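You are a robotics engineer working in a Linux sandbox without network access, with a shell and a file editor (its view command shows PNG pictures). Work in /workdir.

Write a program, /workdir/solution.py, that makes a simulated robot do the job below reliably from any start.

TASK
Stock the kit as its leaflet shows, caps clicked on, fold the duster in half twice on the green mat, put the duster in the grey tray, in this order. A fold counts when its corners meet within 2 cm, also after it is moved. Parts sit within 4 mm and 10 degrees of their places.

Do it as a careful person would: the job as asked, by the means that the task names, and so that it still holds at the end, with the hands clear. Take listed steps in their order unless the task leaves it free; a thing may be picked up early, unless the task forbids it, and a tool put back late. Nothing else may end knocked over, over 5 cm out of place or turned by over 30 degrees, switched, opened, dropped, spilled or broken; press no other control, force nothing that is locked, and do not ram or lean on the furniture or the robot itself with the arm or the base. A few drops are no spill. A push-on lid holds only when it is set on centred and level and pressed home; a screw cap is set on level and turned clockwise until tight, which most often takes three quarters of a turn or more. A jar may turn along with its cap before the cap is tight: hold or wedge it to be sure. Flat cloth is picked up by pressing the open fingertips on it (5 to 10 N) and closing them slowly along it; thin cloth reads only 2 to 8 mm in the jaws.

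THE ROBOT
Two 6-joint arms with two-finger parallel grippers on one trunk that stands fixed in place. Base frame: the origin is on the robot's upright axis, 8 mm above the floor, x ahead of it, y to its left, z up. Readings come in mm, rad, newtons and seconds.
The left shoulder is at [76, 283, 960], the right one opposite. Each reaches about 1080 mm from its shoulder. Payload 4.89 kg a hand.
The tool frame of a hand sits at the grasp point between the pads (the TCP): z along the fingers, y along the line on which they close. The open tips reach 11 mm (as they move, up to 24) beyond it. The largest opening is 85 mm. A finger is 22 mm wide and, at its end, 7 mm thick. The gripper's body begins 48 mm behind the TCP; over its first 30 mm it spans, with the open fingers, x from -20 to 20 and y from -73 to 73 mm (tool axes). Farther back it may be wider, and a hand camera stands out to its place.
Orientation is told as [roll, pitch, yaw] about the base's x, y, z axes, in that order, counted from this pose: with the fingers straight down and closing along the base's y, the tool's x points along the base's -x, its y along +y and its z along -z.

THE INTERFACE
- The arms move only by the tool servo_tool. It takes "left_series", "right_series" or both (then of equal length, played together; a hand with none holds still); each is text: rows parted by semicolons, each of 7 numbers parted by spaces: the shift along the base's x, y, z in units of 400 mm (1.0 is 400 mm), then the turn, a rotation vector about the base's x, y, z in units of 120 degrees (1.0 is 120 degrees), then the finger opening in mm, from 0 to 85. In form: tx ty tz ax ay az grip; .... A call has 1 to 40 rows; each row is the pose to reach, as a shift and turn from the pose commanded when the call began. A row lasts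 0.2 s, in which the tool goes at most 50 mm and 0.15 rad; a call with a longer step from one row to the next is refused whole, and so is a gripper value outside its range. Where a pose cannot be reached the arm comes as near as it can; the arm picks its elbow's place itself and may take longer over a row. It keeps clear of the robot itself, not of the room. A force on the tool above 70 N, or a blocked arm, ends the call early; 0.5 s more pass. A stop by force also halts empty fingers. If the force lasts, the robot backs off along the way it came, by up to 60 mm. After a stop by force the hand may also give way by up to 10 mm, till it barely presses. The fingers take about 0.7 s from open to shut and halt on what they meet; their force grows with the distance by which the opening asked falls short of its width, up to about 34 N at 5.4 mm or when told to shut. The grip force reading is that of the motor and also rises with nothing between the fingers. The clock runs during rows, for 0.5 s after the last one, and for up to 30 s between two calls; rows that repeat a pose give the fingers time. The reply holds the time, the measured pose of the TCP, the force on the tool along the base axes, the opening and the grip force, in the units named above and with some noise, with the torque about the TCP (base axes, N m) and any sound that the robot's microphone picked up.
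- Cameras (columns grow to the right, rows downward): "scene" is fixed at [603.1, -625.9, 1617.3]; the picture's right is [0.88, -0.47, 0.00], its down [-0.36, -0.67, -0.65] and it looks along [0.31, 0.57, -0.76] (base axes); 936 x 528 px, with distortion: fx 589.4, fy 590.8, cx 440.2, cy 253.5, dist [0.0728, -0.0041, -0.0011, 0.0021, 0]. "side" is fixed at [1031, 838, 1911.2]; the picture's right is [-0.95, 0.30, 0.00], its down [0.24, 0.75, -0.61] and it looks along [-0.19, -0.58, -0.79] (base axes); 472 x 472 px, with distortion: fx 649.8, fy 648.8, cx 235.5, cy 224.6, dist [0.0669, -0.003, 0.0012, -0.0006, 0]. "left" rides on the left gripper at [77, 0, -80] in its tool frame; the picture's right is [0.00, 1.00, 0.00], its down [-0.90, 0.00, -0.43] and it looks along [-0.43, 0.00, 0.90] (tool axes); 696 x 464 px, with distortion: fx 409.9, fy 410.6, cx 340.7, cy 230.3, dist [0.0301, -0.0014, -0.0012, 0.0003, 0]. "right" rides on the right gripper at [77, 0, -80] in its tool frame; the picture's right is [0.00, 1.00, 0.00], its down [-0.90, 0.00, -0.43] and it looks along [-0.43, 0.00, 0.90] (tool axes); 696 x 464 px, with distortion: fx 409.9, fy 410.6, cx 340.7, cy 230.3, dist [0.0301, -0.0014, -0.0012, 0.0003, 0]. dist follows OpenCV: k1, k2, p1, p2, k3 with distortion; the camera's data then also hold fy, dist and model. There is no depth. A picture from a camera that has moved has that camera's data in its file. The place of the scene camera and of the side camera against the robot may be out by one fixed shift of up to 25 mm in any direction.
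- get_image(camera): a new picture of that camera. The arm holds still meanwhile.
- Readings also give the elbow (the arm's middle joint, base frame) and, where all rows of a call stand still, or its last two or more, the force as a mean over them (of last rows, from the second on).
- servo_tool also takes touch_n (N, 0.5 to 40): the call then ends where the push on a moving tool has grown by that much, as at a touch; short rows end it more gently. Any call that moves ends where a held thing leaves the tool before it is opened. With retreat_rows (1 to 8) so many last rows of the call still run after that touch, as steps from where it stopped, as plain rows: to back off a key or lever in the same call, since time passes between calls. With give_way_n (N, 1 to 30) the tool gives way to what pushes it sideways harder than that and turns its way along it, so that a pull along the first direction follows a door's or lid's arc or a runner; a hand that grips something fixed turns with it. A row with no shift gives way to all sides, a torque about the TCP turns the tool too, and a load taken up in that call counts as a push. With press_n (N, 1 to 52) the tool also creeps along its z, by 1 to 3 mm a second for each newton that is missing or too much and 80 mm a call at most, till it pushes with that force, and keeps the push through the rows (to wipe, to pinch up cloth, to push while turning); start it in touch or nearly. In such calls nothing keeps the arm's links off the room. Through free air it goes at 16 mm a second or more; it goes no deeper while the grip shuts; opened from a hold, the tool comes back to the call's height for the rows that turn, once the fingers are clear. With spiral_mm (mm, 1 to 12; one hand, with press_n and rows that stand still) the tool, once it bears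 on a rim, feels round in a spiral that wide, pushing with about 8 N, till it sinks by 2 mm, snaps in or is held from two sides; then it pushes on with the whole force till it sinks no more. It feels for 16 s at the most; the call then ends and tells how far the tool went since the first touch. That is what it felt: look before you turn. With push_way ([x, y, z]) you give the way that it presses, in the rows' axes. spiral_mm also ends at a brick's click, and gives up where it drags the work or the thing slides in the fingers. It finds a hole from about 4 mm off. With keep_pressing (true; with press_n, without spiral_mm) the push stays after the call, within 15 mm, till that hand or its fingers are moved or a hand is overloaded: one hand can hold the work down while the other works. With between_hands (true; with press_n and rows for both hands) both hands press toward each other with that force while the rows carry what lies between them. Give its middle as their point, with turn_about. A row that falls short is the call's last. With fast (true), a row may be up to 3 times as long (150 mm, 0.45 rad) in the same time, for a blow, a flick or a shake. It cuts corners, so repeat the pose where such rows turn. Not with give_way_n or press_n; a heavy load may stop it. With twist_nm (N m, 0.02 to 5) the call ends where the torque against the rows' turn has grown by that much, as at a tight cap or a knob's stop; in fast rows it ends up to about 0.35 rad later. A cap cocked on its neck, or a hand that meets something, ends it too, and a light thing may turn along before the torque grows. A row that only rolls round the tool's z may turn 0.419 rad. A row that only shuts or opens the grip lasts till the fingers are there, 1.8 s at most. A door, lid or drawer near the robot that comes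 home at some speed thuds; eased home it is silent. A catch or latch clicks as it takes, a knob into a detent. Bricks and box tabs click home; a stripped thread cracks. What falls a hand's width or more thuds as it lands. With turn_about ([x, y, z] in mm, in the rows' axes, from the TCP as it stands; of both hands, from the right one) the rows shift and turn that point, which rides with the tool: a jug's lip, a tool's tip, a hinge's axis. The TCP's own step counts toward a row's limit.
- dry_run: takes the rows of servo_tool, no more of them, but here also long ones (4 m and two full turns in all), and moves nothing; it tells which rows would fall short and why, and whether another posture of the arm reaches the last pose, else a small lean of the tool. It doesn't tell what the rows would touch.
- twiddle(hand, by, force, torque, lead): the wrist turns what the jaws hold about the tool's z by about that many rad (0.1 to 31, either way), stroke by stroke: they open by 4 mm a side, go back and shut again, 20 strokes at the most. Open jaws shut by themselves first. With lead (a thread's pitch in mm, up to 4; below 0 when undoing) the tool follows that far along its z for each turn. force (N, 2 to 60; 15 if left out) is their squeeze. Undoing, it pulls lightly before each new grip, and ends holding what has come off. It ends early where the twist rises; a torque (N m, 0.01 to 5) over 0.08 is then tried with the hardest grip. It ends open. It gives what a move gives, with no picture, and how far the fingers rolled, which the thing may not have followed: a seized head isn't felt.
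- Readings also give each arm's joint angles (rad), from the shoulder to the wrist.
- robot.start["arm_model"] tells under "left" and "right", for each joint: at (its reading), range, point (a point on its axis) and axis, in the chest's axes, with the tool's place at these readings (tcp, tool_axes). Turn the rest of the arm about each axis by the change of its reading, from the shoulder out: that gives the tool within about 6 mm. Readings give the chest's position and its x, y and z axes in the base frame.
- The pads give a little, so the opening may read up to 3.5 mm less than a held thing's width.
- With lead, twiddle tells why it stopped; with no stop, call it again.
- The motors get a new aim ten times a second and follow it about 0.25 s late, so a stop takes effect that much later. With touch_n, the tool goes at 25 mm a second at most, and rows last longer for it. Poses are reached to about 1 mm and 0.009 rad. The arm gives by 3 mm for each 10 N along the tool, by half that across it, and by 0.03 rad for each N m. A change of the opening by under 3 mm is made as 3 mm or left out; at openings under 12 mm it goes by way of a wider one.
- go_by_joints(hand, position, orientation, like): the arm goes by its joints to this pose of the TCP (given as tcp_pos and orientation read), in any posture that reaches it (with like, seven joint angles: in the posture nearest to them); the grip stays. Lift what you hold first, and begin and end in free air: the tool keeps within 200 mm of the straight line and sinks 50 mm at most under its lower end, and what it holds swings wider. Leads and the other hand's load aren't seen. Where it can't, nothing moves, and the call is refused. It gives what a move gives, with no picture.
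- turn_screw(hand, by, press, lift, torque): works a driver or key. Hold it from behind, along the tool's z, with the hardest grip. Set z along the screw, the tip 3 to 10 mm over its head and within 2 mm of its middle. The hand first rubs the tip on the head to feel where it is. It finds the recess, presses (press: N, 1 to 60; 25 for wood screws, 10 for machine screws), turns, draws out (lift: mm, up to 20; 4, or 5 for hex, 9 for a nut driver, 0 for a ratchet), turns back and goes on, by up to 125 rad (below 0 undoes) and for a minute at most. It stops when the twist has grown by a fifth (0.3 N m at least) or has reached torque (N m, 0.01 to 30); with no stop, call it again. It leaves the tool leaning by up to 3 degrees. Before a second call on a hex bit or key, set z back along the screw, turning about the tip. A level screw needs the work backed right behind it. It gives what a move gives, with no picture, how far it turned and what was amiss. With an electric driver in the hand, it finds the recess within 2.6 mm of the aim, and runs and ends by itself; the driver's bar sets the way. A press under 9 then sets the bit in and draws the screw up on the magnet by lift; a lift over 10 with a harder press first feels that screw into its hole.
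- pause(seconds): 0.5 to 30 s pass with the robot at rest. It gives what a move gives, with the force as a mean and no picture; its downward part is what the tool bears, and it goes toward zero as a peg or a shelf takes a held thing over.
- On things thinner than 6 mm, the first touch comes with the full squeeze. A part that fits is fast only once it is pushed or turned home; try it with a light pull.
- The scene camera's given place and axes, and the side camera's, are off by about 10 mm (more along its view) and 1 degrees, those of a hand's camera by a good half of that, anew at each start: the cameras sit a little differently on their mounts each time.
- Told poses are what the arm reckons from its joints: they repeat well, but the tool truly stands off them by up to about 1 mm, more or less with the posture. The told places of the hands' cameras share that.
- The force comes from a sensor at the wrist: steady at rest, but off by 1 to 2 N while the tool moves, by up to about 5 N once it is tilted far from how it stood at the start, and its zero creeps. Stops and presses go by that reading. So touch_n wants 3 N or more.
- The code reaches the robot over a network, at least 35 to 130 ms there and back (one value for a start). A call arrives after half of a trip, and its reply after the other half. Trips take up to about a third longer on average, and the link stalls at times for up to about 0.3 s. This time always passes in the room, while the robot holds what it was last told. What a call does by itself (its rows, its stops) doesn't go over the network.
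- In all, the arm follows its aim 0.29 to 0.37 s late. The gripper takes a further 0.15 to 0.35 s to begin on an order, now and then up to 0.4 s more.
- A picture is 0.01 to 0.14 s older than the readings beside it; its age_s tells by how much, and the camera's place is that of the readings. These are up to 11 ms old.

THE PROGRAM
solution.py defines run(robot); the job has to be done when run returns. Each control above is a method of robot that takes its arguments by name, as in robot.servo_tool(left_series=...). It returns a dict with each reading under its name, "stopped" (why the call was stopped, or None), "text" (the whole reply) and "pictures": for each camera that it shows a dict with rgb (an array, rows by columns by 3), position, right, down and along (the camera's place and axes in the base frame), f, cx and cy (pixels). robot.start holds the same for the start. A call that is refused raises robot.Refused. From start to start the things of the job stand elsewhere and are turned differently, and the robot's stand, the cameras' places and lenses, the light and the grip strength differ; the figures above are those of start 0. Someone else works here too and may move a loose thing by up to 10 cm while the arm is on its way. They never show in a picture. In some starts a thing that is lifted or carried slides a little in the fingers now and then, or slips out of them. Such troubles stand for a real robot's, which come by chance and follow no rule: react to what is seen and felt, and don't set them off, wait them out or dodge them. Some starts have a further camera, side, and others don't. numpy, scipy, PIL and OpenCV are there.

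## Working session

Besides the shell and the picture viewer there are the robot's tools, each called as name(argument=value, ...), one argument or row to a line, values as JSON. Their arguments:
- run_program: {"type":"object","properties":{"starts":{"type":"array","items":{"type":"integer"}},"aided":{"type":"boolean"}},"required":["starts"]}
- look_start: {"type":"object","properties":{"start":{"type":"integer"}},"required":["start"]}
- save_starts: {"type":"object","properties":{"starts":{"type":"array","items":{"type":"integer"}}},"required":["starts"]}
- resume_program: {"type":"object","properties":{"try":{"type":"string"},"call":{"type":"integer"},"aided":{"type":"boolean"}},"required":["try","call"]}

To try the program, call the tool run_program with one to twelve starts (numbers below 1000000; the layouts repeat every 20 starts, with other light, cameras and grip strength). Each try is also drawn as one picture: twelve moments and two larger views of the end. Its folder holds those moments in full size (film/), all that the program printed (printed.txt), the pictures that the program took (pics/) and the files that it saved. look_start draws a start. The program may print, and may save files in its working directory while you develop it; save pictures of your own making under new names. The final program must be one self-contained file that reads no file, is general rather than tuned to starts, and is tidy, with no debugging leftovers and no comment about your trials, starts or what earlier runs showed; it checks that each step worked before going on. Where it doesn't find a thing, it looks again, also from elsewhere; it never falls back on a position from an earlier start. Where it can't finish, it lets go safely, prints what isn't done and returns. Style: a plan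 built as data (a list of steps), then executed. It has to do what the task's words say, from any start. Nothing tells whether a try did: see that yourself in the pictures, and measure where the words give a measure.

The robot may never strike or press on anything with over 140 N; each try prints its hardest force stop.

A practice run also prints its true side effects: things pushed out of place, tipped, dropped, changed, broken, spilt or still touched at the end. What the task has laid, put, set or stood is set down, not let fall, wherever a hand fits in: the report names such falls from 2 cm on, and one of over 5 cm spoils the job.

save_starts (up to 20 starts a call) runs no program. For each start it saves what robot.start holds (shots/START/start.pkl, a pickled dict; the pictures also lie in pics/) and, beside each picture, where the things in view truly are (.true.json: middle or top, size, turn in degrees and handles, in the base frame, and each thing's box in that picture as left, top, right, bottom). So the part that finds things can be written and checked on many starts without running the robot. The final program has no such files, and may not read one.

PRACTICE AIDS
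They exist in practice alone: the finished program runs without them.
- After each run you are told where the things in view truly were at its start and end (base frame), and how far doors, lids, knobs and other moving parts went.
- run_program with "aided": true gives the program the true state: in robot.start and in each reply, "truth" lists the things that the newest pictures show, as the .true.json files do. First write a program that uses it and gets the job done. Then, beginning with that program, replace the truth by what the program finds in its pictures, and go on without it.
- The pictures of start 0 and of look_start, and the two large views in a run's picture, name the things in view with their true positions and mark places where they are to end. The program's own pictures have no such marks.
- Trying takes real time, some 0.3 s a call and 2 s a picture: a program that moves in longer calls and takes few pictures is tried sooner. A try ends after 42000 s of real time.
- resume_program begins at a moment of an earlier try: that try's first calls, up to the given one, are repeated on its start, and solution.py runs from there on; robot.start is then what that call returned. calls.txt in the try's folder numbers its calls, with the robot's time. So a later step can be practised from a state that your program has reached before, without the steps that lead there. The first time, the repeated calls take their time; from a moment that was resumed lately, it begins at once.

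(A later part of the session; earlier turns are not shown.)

View /workdir/v/a.png

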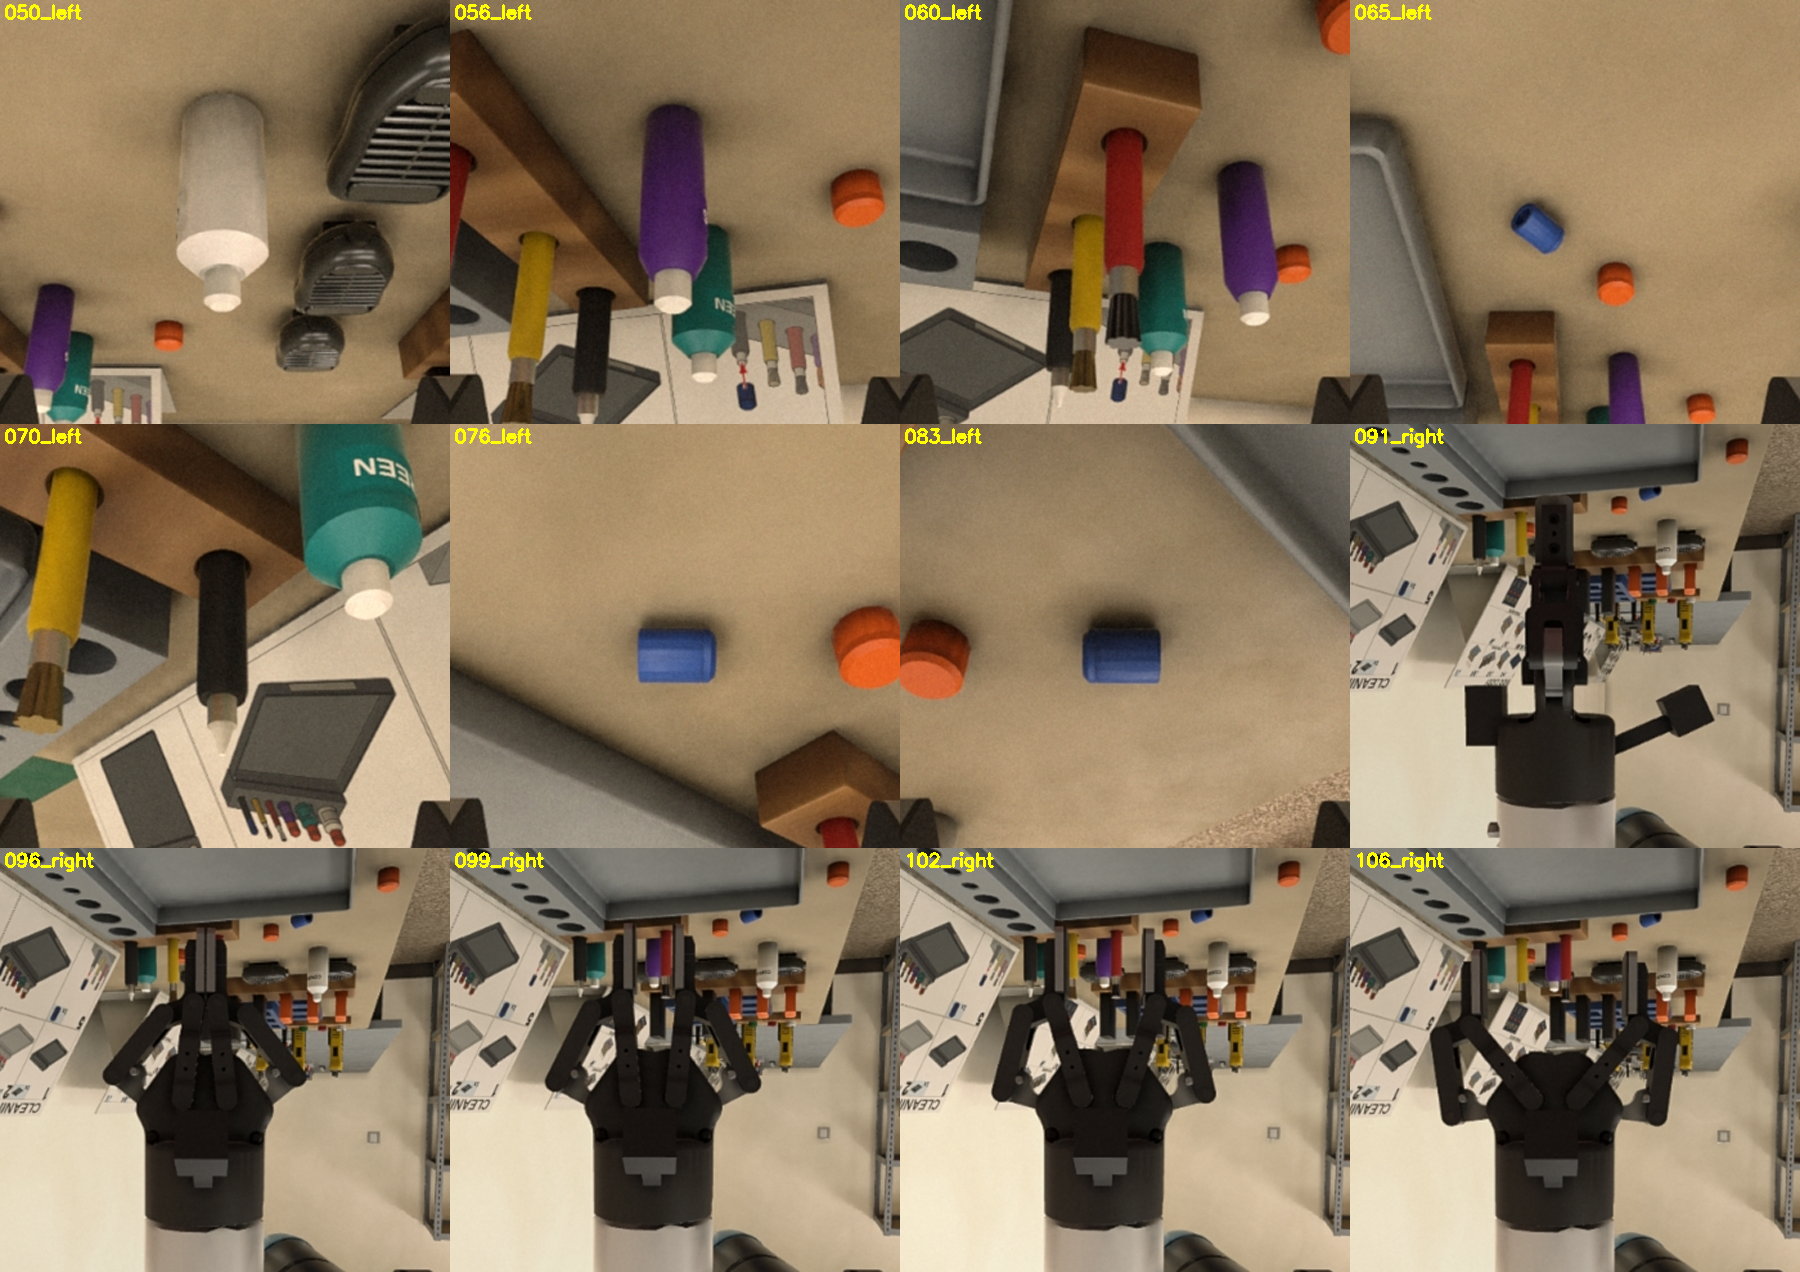

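```bash
cd /workdir && ls -la . dev runs && cat dev/lib0.py
```

```text
.:
total 44
drwxr-xr-x  8 agent agent 4096 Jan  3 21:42 .
drwxr-xr-x 22 root  root  4096 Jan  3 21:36 ..
drwxr-xr-x  2 agent agent 4096 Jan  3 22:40 dev
drwxr-xr-x  2 agent agent 4096 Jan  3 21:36 pics
drwxr-xr-x 16 agent agent 4096 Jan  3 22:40 runs
drwxr-xr-x 22 agent agent 4096 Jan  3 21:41 shots
-rw-r--r--  1 agent agent 9648 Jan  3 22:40 solution.py
drwxr-xr-x  3 agent agent 4096 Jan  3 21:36 start0
drwxr-xr-x  2 agent agent 4096 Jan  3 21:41 v

dev:
total 52
drwxr-xr-x 2 agent agent 4096 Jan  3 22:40 .
drwxr-xr-x 8 agent agent 4096 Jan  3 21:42 ..
-rw-r--r-- 1 agent agent  410 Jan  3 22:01 crop.py
-rw-r--r-- 1 agent agent  898 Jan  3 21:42 e1.py
-rw-r--r-- 1 agent agent 1971 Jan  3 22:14 e2.py
-rw-r--r-- 1 agent agent 2160 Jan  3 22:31 e3.py
-rw-r--r-- 1 agent agent 1408 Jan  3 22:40 e4.py
-rwxr-xr-x 1 agent agent  202 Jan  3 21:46 last.sh
-rw-r--r-- 1 agent agent 8240 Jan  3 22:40 lib0.py
-rw-r--r-- 1 agent agent  878 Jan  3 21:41 mont.py
-rw-r--r-- 1 agent agent  994 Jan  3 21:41 truth.py

runs:
total 64
drwxr-xr-x 16 agent agent 4096 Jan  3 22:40 .
drwxr-xr-x  8 agent agent 4096 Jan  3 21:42 ..
drwxr-xr-x  4 agent agent 4096 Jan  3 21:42 002_start5
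drwxr-xr-x  4 agent agent 4096 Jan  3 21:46 003_start5
drwxr-xr-x  4 agent agent 4096 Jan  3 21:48 004_start5
drwxr-xr-x  4 agent agent 4096 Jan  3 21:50 005_start14
drwxr-xr-x  4 agent agent 4096 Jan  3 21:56 006_start14
drwxr-xr-x  4 agent agent 4096 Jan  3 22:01 007_start14
drwxr-xr-x  4 agent agent 4096 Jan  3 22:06 008_start14
drwxr-xr-x  4 agent agent 4096 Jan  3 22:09 009_start14
drwxr-xr-x  4 agent agent 4096 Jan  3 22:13 010_start14
drwxr-xr-x  4 agent agent 4096 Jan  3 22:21 011_start14
drwxr-xr-x  4 agent agent 4096 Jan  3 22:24 012_start14
drwxr-xr-x  4 agent agent 4096 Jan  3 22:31 013_start14
drwxr-xr-x  4 agent agent 4096 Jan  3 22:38 014_start14
drwxr-xr-x  4 agent agent 4096 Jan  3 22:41 015_start5
import numpy as np, cv2, pickle, time
from scipy.spatial.transform import Rotation as Rot
DOWN = np.diag([-1.0, 1.0, -1.0])
def rz(a): return Rot.from_euler('z', a).as_matrix()
def ry(a): return Rot.from_euler('y', a).as_matrix()
def rx(a): return Rot.from_euler('x', a).as_matrix()
def att(yaw=0.0, lean=0.0):
    return rz(yaw) @ ry(-lean) @ DOWN
class Bot:
    def __init__(s, robot):
        s.r = robot; s.last = robot.start; s.grip = {h: min(85,robot.start[h+'_gripper_width']) for h in ('left','right')}
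    def pose(s, h):
        f=np.array(s.last[h+'_ft_force']); f=f*(np.linalg.norm(f)>3)
        return np.array(s.last[h+'_tcp_pos'], float)-f*[.15,.15,.3], Rot.from_euler('xyz', s.last[h+'_orientation']).as_matrix() @ DOWN
    def rows(s, h, way, step=45, turn=0.14):
        p0, R0 = s.pose(h); p, R = p0, R0; out = []
        for w in way:
            q = p if w[0] is None else np.array(w[0], float); Q = R if w[1] is None else w[1]
            if len(w) > 2 and w[2] is not None: s.grip[h] = w[2]
            rv = Rot.from_matrix(Q @ R.T).as_rotvec()
            n = int(max(1, np.ceil(np.linalg.norm(q-p)/step), np.ceil(np.linalg.norm(rv)/turn)))
            for k in range(1, n+1):
                pk = p+(q-p)*k/n; Rk = Rot.from_rotvec(rv*k/n).as_matrix() @ R
                out.append([*((pk-p0)/400), *(Rot.from_matrix(Rk @ R0.T).as_rotvec()/np.radians(120)), s.grip[h]])
            p, R = q, Q
        return out
    def send(s, h, rows, **kw):
        txt = '; '.join(' '.join('%.6f' % v for v in r) for r in rows)
        s.last = s.r.servo_tool(**{h+'_series': txt}, **kw)
        return s.last
    def move(s, h, p=None, R=None, g=None, step=45, hold=0, **kw):
        rows = s.rows(h, [(p, R, g)], step); rows += [rows[-1]]*hold
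        r = s.send(h, rows, **kw)
        if r['stopped'] and 'as was asked' not in r['stopped']: print('STOP', r['stopped'])
        if p is not None and np.linalg.norm(s.pose(h)[0]-p) > 3 and not kw: print('short', p, brief(r,h))
        return r
    def look(s, h, target, dist, yaw, lean, up=0.0):
        R = att(yaw, lean)
        along = R @ np.array([-0.43, 0, 0.903]); dn = R @ np.array([-0.903, 0, -0.43])
        d = along - up*dn; d /= np.linalg.norm(d)
        p = np.array(target)-dist*d - R @ np.array([77, 0, -80])
        s.move(h, p, R)
        return s.r.get_image(camera=h)
def find(tr, name): return [t for t in tr if t['name'] == name]
def unit(v): return np.array(v,float)/np.linalg.norm(v)
def brief(r,h): 
    extra=[l for l in r['text'].split('\n') if not l.startswith(('left','right','chest','time_s'))]
    return f"t={r['time_s']} p={r[h+'_tcp_pos']} F={r[h+'_ft_force']} w={r[h+'_gripper_width']} gf={r[h+'_gripper_force']} {extra}"
def corners(r):
    d=find(r['truth'],'duster')
    return np.array(d[0]['own_corners']) if d else None
def dus(r):
    d=find(r['truth'],'duster')
    return {k:v for k,v in d[0].items() if k not in('box','name')} if d else None
np.set_printoptions(precision=1,suppress=True,linewidth=200)
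def print(*a):
    with open('log.txt','a') as f: f.write(' '.join(str(x) for x in a)+'\n')
Z=np.array([0,0,1.])
def setup(robot):
    b = Bot(robot); T = robot.start['truth']
    tray = find(T,'grey tray')[0]; a = np.radians(tray['yaw']+90); o = np.array(tray['top'])-[0,0,4]
    W = lambda x,y,z: o+rz(a)@np.array([x,y,z])
    return b,T,a,o,W
def pinch(b,h,P,R,g=45,force=7):
    b.move(h,P+Z*100,R,g)
    b.move(h,P+Z*34,R,g)
    r=b.move(h,P+Z*10,R,g,touch_n=4)
    rows=[[0]*6+[x] for x in [g,g,*range(g,3,-4),0,0]]; b.grip[h]=0
    r=b.send(h,rows,press_n=force,push_way=[0,0,-1]); print('pinch',h,brief(r,h))
    return r
def cs(r):
    d=dus(r); return (np.array(d['own_corners']).astype(int).tolist(),d['top_z'],d['lies_open'],{k:v for k,v in d.items() if k not in('own_corners','top_z','lies_open','centre','corners')}) if d else None
def both(b, way, step=30, **kw):
    """way: list of (pl,Rl,pr,Rr)"""
    H=('left','right'); start={h:b.pose(h) for h in H}; cur=dict(start); out={h:[] for h in H}
    for w in way:
        tgt={'left':(w[0],w[1]),'right':(w[2],w[3])}
        n=1; rv={}
        for h in H:
            rv[h]=Rot.from_matrix(tgt[h][1]@cur[h][1].T).as_rotvec()
            n=int(max(n,np.ceil(np.linalg.norm(tgt[h][0]-cur[h][0])/step),np.ceil(np.linalg.norm(rv[h])/0.14)))
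        for k in range(1,n+1):
            for h in H:
                pk=cur[h][0]+(tgt[h][0]-cur[h][0])*k/n; Rk=Rot.from_rotvec(rv[h]*k/n).as_matrix()@cur[h][1]
                out[h].append([*((pk-start[h][0])/400),*(Rot.from_matrix(Rk@start[h][1].T).as_rotvec()/np.radians(120)),b.grip[h]])
        cur=tgt
    b.last=r=b.r.servo_tool(**{h+'_series':'; '.join(' '.join('%.6f'%v for v in x) for x in out[h]) for h in H},**kw)
    for h in H:
        if np.linalg.norm(b.pose(h)[0]-cur[h][0])>5: print('short',h,cur[h][0],brief(r,h))
    return r
def snap(robot,*cams):
    for c in cams: r=robot.get_image(camera=c)
    return r

def spread(b,h,out,g=44,force=5):
    p,R=b.pose(h)
    b.move(h,p-Z*12,R,touch_n=3)
    rows=[[*(out*x/2/400),0,0,0,x] for x in [0,0,*range(12,g+1,4),g]]; b.grip[h]=g
    r=b.send(h,rows,press_n=force,push_way=[0,0,-1]); print('spread',h,brief(r,h))
    return r
def up(b,h,d): p,R=b.pose(h); return b.move(h,p+Z*d,R)
def tip(g): return 24-13*(g/85)**2.6
def edge(b,h,E,out,yaw,g=44,tilt=4,gap=3,force=7,hold_inner=1.0):
    """E: point on the edge at mat height; out: unit outward."""
    R=Rot.from_rotvec(np.cross(Z,out)*np.radians(tilt)).as_matrix()@att(yaw)
    P=E+out*(gap-g/2)-R[:,2]*tip(g)
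    b.move(h,P+Z*70,R,g); b.move(h,P+Z*12,R,g)
    r=b.move(h,P-Z*10,R,g,touch_n=4)
    rows=[[*(-out*(g-x)/2*hold_inner/400),0,0,0,x] for x in [g,g,*range(g,3,-4),0,0,0]]; b.grip[h]=0
    r=b.send(h,rows,press_n=force,push_way=[0,0,-1]); print('edge',h,brief(r,h))
    return r
def setup14(robot):
    b=Bot(robot); a=np.radians(-15); o=np.array([628,35,740.]); W = lambda x,y,z: o+rz(a)@np.array([x,y,z])
    M=lambda x,y,z: W(x+65,y-360,z)
    def rel(r):
        d=dus(r)
        return (((np.array(d['own_corners'])-M(0,0,0))@rz(a)).round().astype(int).tolist(),float(d['top_z']-o[2]),d['lies_open']) if d else None
    return b,a,o,W,M,rel
def tip(g): return 25.5-57.15*(1-np.sqrt(1-(g/114.3-0.087)**2))
BASE={'left':np.array([60,420,960.]),'right':np.array([60,-420,960.])}; SIDE={'left':1,'right':-1}
H=('left','right')
def stretch(h,p,R):
    w=p-242*R[:,2]-BASE[h]; az=np.arctan2(w[1],w[0])+SIDE[h]*np.arcsin(127/np.hypot(w[0],w[1]))
    n=np.array([-np.sin(az),np.cos(az),0]); j5=unit(np.cross(R[:,2],n))
    return np.linalg.norm(w-100*j5+SIDE[h]*127*n)
def fit(h,P,R,reach=25,lim=803):
    rad=unit((P-BASE[h])*[1,1,0])
    for l in np.arange(0,1.0,0.01):
        Q=Rot.from_rotvec(np.cross(rad,Z)*l).as_matrix()@R; p=P-Q[:,2]*reach
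        if stretch(h,p,Q)<lim: break
    return p,Q
def pair(c,e,half,tilt=None):
    y=np.arctan2(-e[1],-e[0]); t=np.eye(3) if tilt is None else tilt
    return (*fit('left',c+e*half,t@att(y)),*fit('right',c-e*half,t@att(y+np.pi)))
def send2(b,rows,**kw):
    b.last=r=b.r.servo_tool(**{h+'_series':'; '.join(' '.join('%.6f'%v for v in x) for x in rows) for h in H},**kw)
    for h in H: b.grip[h]=rows[-1][6]
    return r
def edge2(b,c,e,half,out,g=44,tilt=4,gap=3,force=7):
    t=Rot.from_rotvec(np.cross(Z,out)*np.radians(tilt)).as_matrix(); P=c+out*(gap-g/2)
    b.grip={h:g for h in H}
    both(b,[pair(P+Z*70,e,half,t)],45); both(b,[pair(P+Z*10,e,half,t)])
    for h in H:
        p,R=b.pose(h); b.move(h,p-Z*22,R,touch_n=4)
    rows=[[*(-out*(g-x)/2/400),0,0,0,x] for x in [g,g,*range(g,3,-4),0,0,0]]
    r=send2(b,rows,press_n=force,push_way=[0,0,-1])
    for h in H: print('edge',h,brief(r,h))
    return r
def stroke(b,h,P,out,yaw,g=64,force=5):
    b.move(h,*fit(h,P+Z*40,att(yaw)),0); b.move(h,*fit(h,P+Z*10,att(yaw)),0)
    r=spread(b,h,out,g,force); up(b,h,40); return r
CAM_R=np.array([[0,1,0],[-0.9026,0,-0.4305],[-0.4305,0,0.9026]]).T; CAM_P=np.array([77,0,-80.])
def view(b,h,target,dist,az,tilt,roll,up=0.2):
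    Rc=rz(az)@ry(-tilt)@np.array([[0,1,0],[1,0,0],[0,0,-1.]]).T@rz(roll)@rx(-up)
    R=Rc@CAM_R.T; d=rz(az)@ry(-tilt)@-Z
    p=np.array(target)-dist*d-R@CAM_P
    b.move(h,p,R); r=b.r.get_image(camera=h)
    return r
```

```bash
cd /workdir && cat dev/e2.py && cat dev/e3.py && cat dev/e4.py && cat dev/truth.py dev/mont.py dev/last.sh dev/crop.py
```

```text
def run(robot):
    b,a,o,W,M,rel=setup14(robot)
    C=corners(robot.start); C[:,2]=o[2]
    e=unit(C[0]-C[1]); u=np.cross(e,Z); yaw=np.arctan2(u[1],u[0]); g=40
    PL=C[0]-e*12+u*(g/2+8); PR=C[1]+e*12+u*(g/2+8)
    pinch(b,'left',PL,att(yaw-np.pi/2),g); pinch(b,'right',PR,att(yaw+np.pi/2),g)
    half=(330-24)/2; m0=(PL+PR)/2; e0=e
    u,e=rz(a+np.radians(45))[:,:2].T; c=M(-20,20,0)-u*82
    at=lambda x,z: pair(c+u*x+Z*z,e,half)
    r=both(b,[pair(m0+Z*70,e0,half),pair(M(-100,10,250),e0,half),pair(M(-100,10,315),e0,half),at(-8,315)]); print(rel(robot.pause(seconds=2)))
    r=both(b,[at(-8,290),at(22,270),at(156,141),at(125,110),at(65,45)],15); print(rel(r))
    r=snap(robot,'left')
    C=corners(r); C[:,2]=o[2]; e=unit(C[3]-C[2]); u=np.cross(e,Z); c=(C[2]+C[3])/2
    r=both(b,[at(34,22),at(35,15),at(44,8)],8); print(rel(r))
    for h in H: r=spread(b,h,-u,44,5); print(rel(r))
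    r=both(b,[at(30,100)]); print(rel(r),dus(r)['corners'])
    snap(robot,'side')
    # fold 2
    C=corners(r); C[:,2]=o[2]; K=np.array(dus(r)['corners']); K[:,2]=o[2]
    P1=C[3]; F1=K[np.argmin(np.linalg.norm(K-(P1+u*165),axis=1))]
    e0=unit(F1-P1); out=np.cross(Z,e0); half=np.linalg.norm(F1-P1)/2-15; m0=(P1+F1)/2
    edge2(b,m0,e0,half,out); snap(robot,'left','right')
    u,e=rz(a)[:,:2].T; c=M(-25,105,0)
    r=both(b,[pair(m0+Z*60,e0,half),pair(m0-out*100+Z*315,e0,half),at(8,315)]); print(rel(robot.pause(seconds=2)))
    snap(robot,'side')
    r=both(b,[at(8,292),at(-22,272),at(-158,141),at(-125,110),at(-65,45)],15); print(rel(r))
    r=snap(robot,'left','right')
    C=corners(r); C[:,2]=o[2]; c=(C[1]+C[2])/2+e*(half+15)
    r=both(b,[at(-42,15),at(-42,7)],8); print(rel(r))
    snap(robot,'right')
    b.grip={h:25 for h in H}; both(b,[at(-36,7),at(-36,7),at(-36,60)]); r=snap(robot,'left','right'); print(rel(r))
    for k in range(2):
        for h in H: r=stroke(b,h,c-u*58+e*half*SIDE[h],u,a-SIDE[h]*np.pi/2); print(rel(r))
        snap(robot,'left','right')
def run(robot):
    b,a,o,W,M,rel=setup14(robot)
    e=rz(a)[:,1]; u=rz(a)[:,0]
    outl=lambda r:(np.array(dus(r)['corners'])-M(0,0,0))@rz(a)
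    snap(robot,'left')
    xl,xr=-174+15,-9-15
    b.move('right',M(60,-100,150),att(a))
    edge(b,'left',M(xl,185,0),e,a,44,4,3,7,1.0)
    RL=att(a,0.38); RR=att(a)
    b.move('left',*fit('left',M(xl,144,8),RL))
    r=b.move('right',M(xr,165,110),RR)
    K=outl(r); F=K[np.argmax(K[:,0]+K[:,1])]
    edge(b,'right',M(F[0]-13,F[1],0),e,a,44,4,3,7,1.0)
    at=lambda y,z,dx=0: (*fit('left',M(xl+dx,y,z),RL),*fit('right',M(xr+dx,y,z),RR))
    r=both(b,[at(138,30),at(90,80),at(20,120)],12); print(rel(r),r['left_gripper_width'],r['right_gripper_width'])
    yS=20
    r=both(b,[at(yS-45,90),at(yS-80,50)],12); print(rel(r))
    r=snap(robot,'left','right')
    C=np.array(rel(r)[0]); yE=C[1:3,1].mean(); dx=C[2,0]+174
    r=both(b,[at(yE+50,18,dx),at(yE+50,9,dx)],8); print(rel(r))
    b.grip={h:25 for h in H}; both(b,[at(yE+44,9,dx),at(yE+44,9,dx),at(yE+44,80,dx)]); r=snap(robot,'left','right'); print(rel(r))
    b.move('left',M(-200,300,200),att(a))
    for x in (xr,xl,xl):
        r=stroke(b,'right',M(x+dx,yE+62,0),-e,a,66); print(rel(r)); snap(robot,'right')
    r=b.move('right',M(-90,-60,150),RR); print(outl(r).round().tolist());snap(robot,'right')
    K=outl(r); F=K[np.argmax(K[:,0]+K[:,1])]; P=K[np.argmax(-K[:,0]+K[:,1])]
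    b.move('right',M(50,-60,150),RR)
    edge(b,'left',M(xl+10,P[1],0),e,a,44,6,5,7,1.0)
    r=b.move('left',*fit('left',M(xl+10,P[1]-39,8),RL)); print(rel(r)); snap(robot,'left')
    r=edge(b,'right',M(xr-10,F[1],0),e,a,44,6,5,7,1.0); print(rel(r)); snap(robot,'right')
    xl+=10; xr-=10; y=P[1]-39
    r=both(b,[at(y-5,30),at(y-50,90),at(y-60,160)],12); print(rel(r),r['left_gripper_width'],r['right_gripper_width']); snap(robot,'side')
    r=both(b,[at(270,170,20),at(270,140,20)],20); print(rel(robot.pause(seconds=1)))
    r=both(b,[at(280,128,20),at(310,110,20),at(370,55,20),at(402,14,20)],10); print(rel(r)); snap(robot,'left')
    b.grip={h:30 for h in H}; both(b,[at(410,14,20)]*3+[at(410,120,20)]); r=snap(robot,'left','right'); print(rel(r),outl(r).round().tolist())
def run(robot):
    b,T,a,o,W=setup(robot)
    S=W(152,0,40)
    for h in H:
        p0,R0=b.pose(h)
        az=np.arctan2(*(S-BASE[h])[1::-1])
        for dist,da,tilt,roll in [(330,0,.45,0),(300,0,.5,1.2),(300,.8,.6,.6),(300,-.8,.6,-.6),(300,0,.5,-1.2),(280,0,.2,0),(280,0,.75,0)]:
            view(b,h,S,dist,az+da,tilt,roll)
        if h=='left':
            for x,y in((-90,150),(-90,300),(60,250),(200,250)):
                view(b,h,W(x,y,20),380,a,.3,0)
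        b.move(h,p0+Z*40,R0)
    # close-ups of the parts from the side
    for n,az in(('contact cleaner bottle',0),('swab tube',-.3),('soft brush',.3),('pen cap',0),('contact pen',-.9)):
        c=np.array(find(T,n)[0]['centre'])
        up(b,'left',60)
        b.move('left',c+[-120,0,200],att(a,.3))
        view(b,'left',c,190,a+az,1.0,0,0.15)
    up(b,'left',100)
    t=find(T,'pen cap')[0]; c=np.array(t['centre'])
    b.move('left',c+[0,0,200],att(a))
    for k in(-1,1):
        y=np.radians(t['yaw'])+k*np.pi/2
        b.move('left',c+[0,0,200],att(y)); view(b,'left',c,170,y,.8,0,0.1); b.move('left',c+[0,0,200],att(y)); b.move('left',c+[0,0,200],att(np.radians(t['yaw'])))
    # the left hand seen by the right camera
    G=np.array([560,200,900.])
    for yaw,gs in((0,[20]),(np.pi/2,[0,22,45,85])):
        b.move('left',G,att(yaw))
        for g in gs:
            b.move('left',g=g); view(b,'right',G+Z*60,330,np.pi/2,1.5,0,0.15)
import json,glob,numpy as np
def truth(s):
    out=[]
    for f in glob.glob(f'/workdir/shots/{s}/pics/*.true.json'):
        for t in json.load(open(f))['things']:
            t=dict(t); t.pop('box',None)
            if t not in out: out.append(t)
    return out
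if __name__=='__main__':
  for s in range(20):
    T=truth(s)
    tray=[t for t in T if t['name']=='grey tray'][0]
    a=np.radians(tray['yaw']+90); R=np.array([[np.cos(a),np.sin(a)],[-np.sin(a),np.cos(a)]])
    rel=lambda p: tuple(int(v) for v in R@(np.array(p[:2])-tray['top'][:2]))
    print('==',s,'tray',tray['top'],tray['yaw']+90)
    o=[]
    for t in sorted(T,key=lambda t:t['name']):
        if t['name'] in('grey tray','spare battery pack'):continue
        p=t.get('centre',t.get('top'))
        n=''.join(w[:3] for w in t['name'].split())
        o.append(f"{n}{rel(p)}"+(f"t{t['tilt']}y{int(t['yaw'])}" if t.get('tilt') else '')+(f"top{t['top_z']-p[2]}" if n=='dus' else ''))
    print(' '.join(o).replace(', ',','))
import cv2,sys,numpy as np
def mont(ims,cols,w=None,labels=None):
    w=w or max(i.shape[1] for i in ims)
    ims=[cv2.resize(i,(w,int(i.shape[0]*w/i.shape[1])),interpolation=cv2.INTER_AREA if w<i.shape[1] else cv2.INTER_CUBIC) for i in ims]
    h=max(i.shape[0] for i in ims)
    rows=(len(ims)+cols-1)//cols
    out=np.zeros((rows*h,cols*w,3),np.uint8)
    for k,i in enumerate(ims):
        if i.ndim==2: i=cv2.cvtColor(i,cv2.COLOR_GRAY2BGR)
        i=i.copy()
        if labels: cv2.putText(i,str(labels[k]),(4,18),0,0.6,(0,255,255),2)
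        out[(k//cols)*h:(k//cols)*h+i.shape[0],(k%cols)*w:(k%cols+1)*w]=i
    return out
if __name__=='__main__':
    out,cols,w=sys.argv[1],int(sys.argv[2]),int(sys.argv[3])
    fs=sys.argv[4:]
    cv2.imwrite(out,mont([cv2.imread(f) for f in fs],cols,w,['/'.join(f.split('/')[-3:]).replace('/pics','').replace('.png','') for f in fs]))
#!/bin/bash
# usage: last.sh cols width glob [sed range]
R=$(ls -d /workdir/runs/* | tail -1)
python3 /workdir/dev/mont.py /workdir/v/a.png $1 $2 $(ls $R/pics/$3 | grep -v /000_ | sed -n "${4:-1,\$}p")
import sys,glob,cv2
sys.path.insert(0,'/workdir/dev')
from mont import mont
R=sorted(glob.glob('/workdir/runs/*'))[-1]
cols,w,x0,y0,x1,y1=map(int,sys.argv[1:7]); skip=int(sys.argv[7]) if len(sys.argv)>7 else 0
fs=[f for f in sorted(glob.glob(R+'/pics/*.png')) if '/000_' not in f][skip:]
cv2.imwrite('/workdir/v/a.png',mont([cv2.imread(f)[y0:y1,x0:x1] for f in fs],cols,w,[f.split('/')[-1][:-4] for f in fs]))
```

View /workdir/start0/pics/000_scene.png

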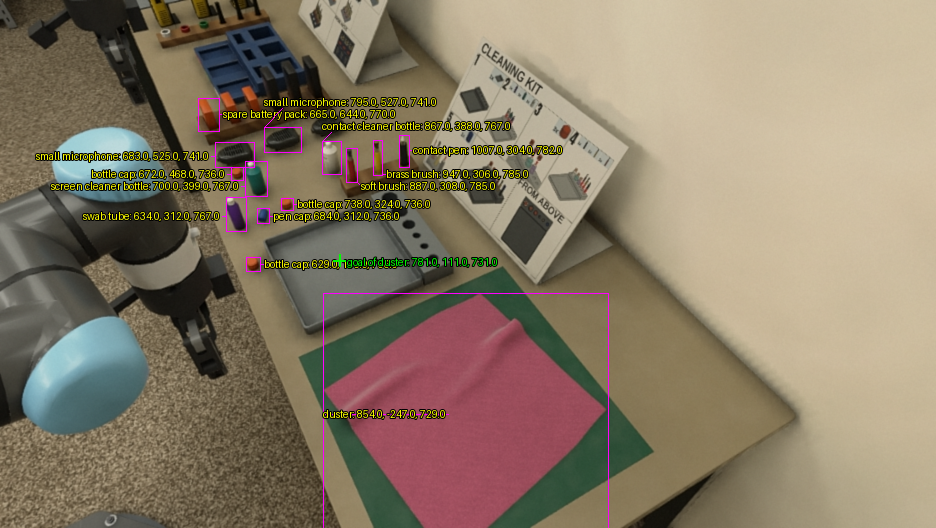

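```bash
cd /workdir && python3 dev/mont.py v/a.png 3 600 runs/015_start5/pics/{002,005,007,019,022,024}_left.png && cat runs/015_start5/pics/002_left.json && ls runs/015_start5/pics | head -100 && python3 dev/truth.py
```

```text
{"position": [545.1, 430.9, 1072.8], "right": [-0.0195, 0.9998, -0.0017], "down": [0.7969, 0.0165, 0.6039], "along": [0.6039, 0.0104, -0.797], "f": 409.9, "cx": 340.7, "cy": 230.3, "fy": 410.6, "dist": [0.0301, -0.0014, -0.0012, 0.0003, 0], "model": "radial", "age_s": 0.043}000_left.json
000_left.png
000_right.json
000_right.png
000_scene.json
000_scene.png
000_side.json
000_side.png
002_left.json
002_left.png
005_left.json
005_left.png
007_left.json
007_left.png
010_left.json
010_left.png
012_left.json
012_left.png
015_left.json
015_left.png
017_left.json
017_left.png
019_left.json
019_left.png
022_left.json
022_left.png
024_left.json
024_left.png
026_left.json
026_left.png
030_right.json
030_right.png
032_right.json
032_right.png
035_right.json
035_right.png
037_right.json
037_right.png
039_right.json
039_right.png
041_right.json
041_right.png
044_right.json
044_right.png
050_left.json
050_left.png
056_left.json
056_left.png
060_left.json
060_left.png
065_left.json
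065_left.png
070_left.json
070_left.png
076_left.json
076_left.png
083_left.json
083_left.png
091_right.json
091_right.png
096_right.json
096_right.png
099_right.json
099_right.png
102_right.json
102_right.png
106_right.json
106_right.png
== 0 tray [781.0, 111.0, 731.0] 1.0
botcap(-150,84) botcap(-102,358) botcap(-39,213) brabru(169,192) conclebot(90,275) conpen(229,189) dus(66,-359)top20.0 gremat(66,-359) pencap(-93,202)t90y-120 scrclebot(-75,289) smamic(-90,415) smamic(21,415) sofbru(109,195) swatub(-143,203)
== 1 tray [621.0, 170.0, 745.0] 7.0
botcap(173,290) botcap(75,269) botcap(-124,165) brabru(115,172) conclebot(-98,314) conpen(175,181) dus(82,-344)top22.0 gremat(66,-359) pencap(-10,240)t90y158 scrclebot(-169,217) smamic(19,415) smamic(-92,414) sofbru(56,162) swatub(129,252) talbatpac(47,535)
== 2 tray [687.0, 162.0, 746.0] -4.0
botcap(-32,245) botcap(46,263) botcap(-94,343) brabru(146,177) conclebot(103,331) conpen(206,179) dus(64,-335)top23.0 gremat(66,-360) pencap(-99,147)t90y-172 scrclebot(221,270) smamic(-92,414) smamic(20,414) sofbru(86,175) swatub(177,325)
== 3 tray [636.0, 22.0, 743.0] -12.0
botcap(-150,196) botcap(29,191) botcap(16,315) brabru(159,162) bruhol(159,162) conclebot(-18,261) conpen(219,164) dus(71,-337)top22.0 gremat(68,-359) pencap(-92,158)t90y5 scrclebot(146,338) smamic(19,415) smamic(-92,414) sofbru(99,161) swatub(156,219)
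== 4 tray [582.0, 255.0, 748.0] 13.0
botcap(19,345) botcap(331,300) botcap(-135,282) brabru(64,219) bruhol(64,219) conclebot(118,315) conpen(124,224) dus(71,-348)top23.0 gremat(65,-360) pencap(-30,299)t90y-31 scrclebot(-160,100) smamic(-91,414) smamic(20,414) sofbru(5,213) swatub(-103,198)
== 5 tray [542.0, 397.0, 738.0] 14.0
botcap(-152,88) botcap(148,309) botcap(-9,227) brabru(112,168) bruhol(112,168) clekit(32,0) conclebot(-66,348) conpen(172,170) dus(69,-369)top21.0 gremat(62,-359) pencap(-54,182)t90y56 scrclebot(174,229) smamic(-87,415) sofbru(52,168) swatub(87,239)
== 6 tray [747.0, 106.0, 729.0] 3.0
botcap(97,289) botcap(-70,277) botcap(-82,158) brabru(164,202) clekit(32,0) conclebot(-94,225) conpen(222,216) dus(68,-347)top22.0 gremat(65,-359) pencap(196,324)t90y-152 scrclebot(17,182) smamic(-89,415) smamic(22,415) sofbru(105,187) swatub(16,269)
== 7 tray [795.0, 106.0, 731.0] -9.0
botcap(-1,217) botcap(85,268) botcap(-90,268) brabru(143,158) conclebot(52,215) conpen(204,158) dus(67,-373)top23.0 gremat(63,-360) pencap(228,222)t90y-59 scrclebot(231,330) smamic(-87,415) sofbru(84,159) swatub(156,257)
== 8 tray [568.0, 77.0, 746.0] 1.0
botcap(219,285) botcap(44,267) botcap(44,173) brabru(162,192) bruhol(162,192) conclebot(26,351) conpen(220,208) dus(67,-334)top23.0 gremat(66,-360) pencap(-10,285)t90y36 scrclebot(-75,217) smamic(20,415) smamic(132,415) sofbru(105,176) swatub(-75,326)
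== 9 tray [583.0, 246.0, 747.0] 7.0
botcap(-1,153) botcap(-151,200) botcap(152,272) brabru(153,161) conclebot(1,270) conpen(213,163) dus(56,-368)top22.0 gremat(63,-360) pencap(-161,263)t90y22 scrclebot(-50,261) smamic(-87,415) smamic(23,415) sofbru(93,160) swatub(-45,152)
== 10 tray [708.0, -77.0, 749.0] -12.0
botcap(-117,272) botcap(-108,173) botcap(-159,165) brabru(77,190) bruhol(77,190) clekit(31,0) conclebot(-56,290) conpen(136,185) dus(69,-367)top22.0 gremat(63,-359) pencap(-155,42)t90y73 scrclebot(143,330) smamic(-88,415) sofbru(16,194) swatub(113,255)
== 11 tray [611.0, 258.0, 745.0] 13.0
botcap(-115,287) botcap(-10,295) botcap(68,306) brabru(107,193) conclebot(138,340) conpen(164,213) dus(64,-359)top20.0 gremat(65,-360) pencap(82,358)t90y29 scrclebot(-103,342) smamic(-90,415) smamic(20,414) sofbru(50,174) swatub(-61,204)
== 12 tray [652.0, 209.0, 737.0] 10.0
botcap(-159,63) botcap(-31,252) botcap(-90,223) brabru(131,193) bruhol(131,193) conclebot(-58,310) conpen(190,194) dus(67,-332)top23.0 gremat(65,-359) pencap(19,243)t90y-89 scrclebot(75,336) smamic(-90,414) smamic(21,415) sofbru(71,191) swatub(16,348)
== 13 tray [846.0, 100.0, 730.0] -10.0
botcap(27,236) botcap(-122,320) botcap(-88,171) brabru(130,170) conclebot(54,328) conpen(190,172) dus(62,-360)top21.0 gremat(63,-360) pencap(131,235)t90y-173 scrclebot(-84,256) smamic(-88,415) sofbru(71,166) swatub(210,259)
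== 14 tray [628.0, 35.0, 744.0] -15.0
botcap(182,211) botcap(-84,309) botcap(-150,55) brabru(64,208) bruhol(64,208) conclebot(-145,194) conpen(116,180) dus(67,-333)top23.0 gremat(66,-360) pencap(29,319)t90y-98 scrclebot(-78,243) smamic(19,415) smamic(-92,414) sofbru(11,236) swatub(251,236)
== 15 tray [780.0, 44.0, 731.0] 8.0
botcap(-92,317) botcap(-19,354) botcap(54,348) brabru(117,207) clekit(32,0) conclebot(-89,224) conpen(176,200) dus(79,-344)top22.0 gremat(66,-359) pencap(258,263)t90y-83 scrclebot(-165,148) smamic(-91,414) sofbru(57,214) swatub(-16,175)
== 16 tray [700.0, 89.0, 747.0] -9.0
botcap(-35,336) botcap(-33,292) botcap(-114,202) brabru(112,185) conclebot(-51,216) conpen(172,191) dus(63,-360)top20.0 gremat(64,-360) pencap(69,257)t90y-10 scrclebot(84,328) smamic(-89,415) smamic(23,415) sofbru(53,180) swatub(244,237)
== 17 tray [751.0, 168.0, 732.0] 1.0
botcap(179,244) botcap(-130,160) botcap(20,269) brabru(102,182) bruhol(102,182) conclebot(72,278) conpen(162,183) dus(62,-360)top20.0 gremat(63,-360) pencap(-32,186)t90y-30 scrclebot(210,302) smamic(-88,415) smamic(23,415) sofbru(42,181) swatub(125,271)
== 18 tray [522.0, 319.0, 748.0] 9.0
botcap(-144,148) botcap(13,325) botcap(236,232) brabru(103,184) bruhol(103,184) conclebot(0,263) conpen(161,171) dus(73,-345)top24.0 gremat(67,-359) pencap(246,126)t90y56 scrclebot(-40,204) smamic(18,415) smamic(130,416) sofbru(44,196) swatub(133,284)
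== 19 tray [733.0, 145.0, 730.0] 6.0
botcap(239,265) botcap(174,301) botcap(-88,178) brabru(123,170) bruhol(123,170) conclebot(-104,245) conpen(183,162) dus(65,-350)top22.0 gremat(63,-359) pencap(-86,353)t90y98 scrclebot(1,317) smamic(-88,415) smamic(23,415) sofbru(63,177) swatub(0,259)
```

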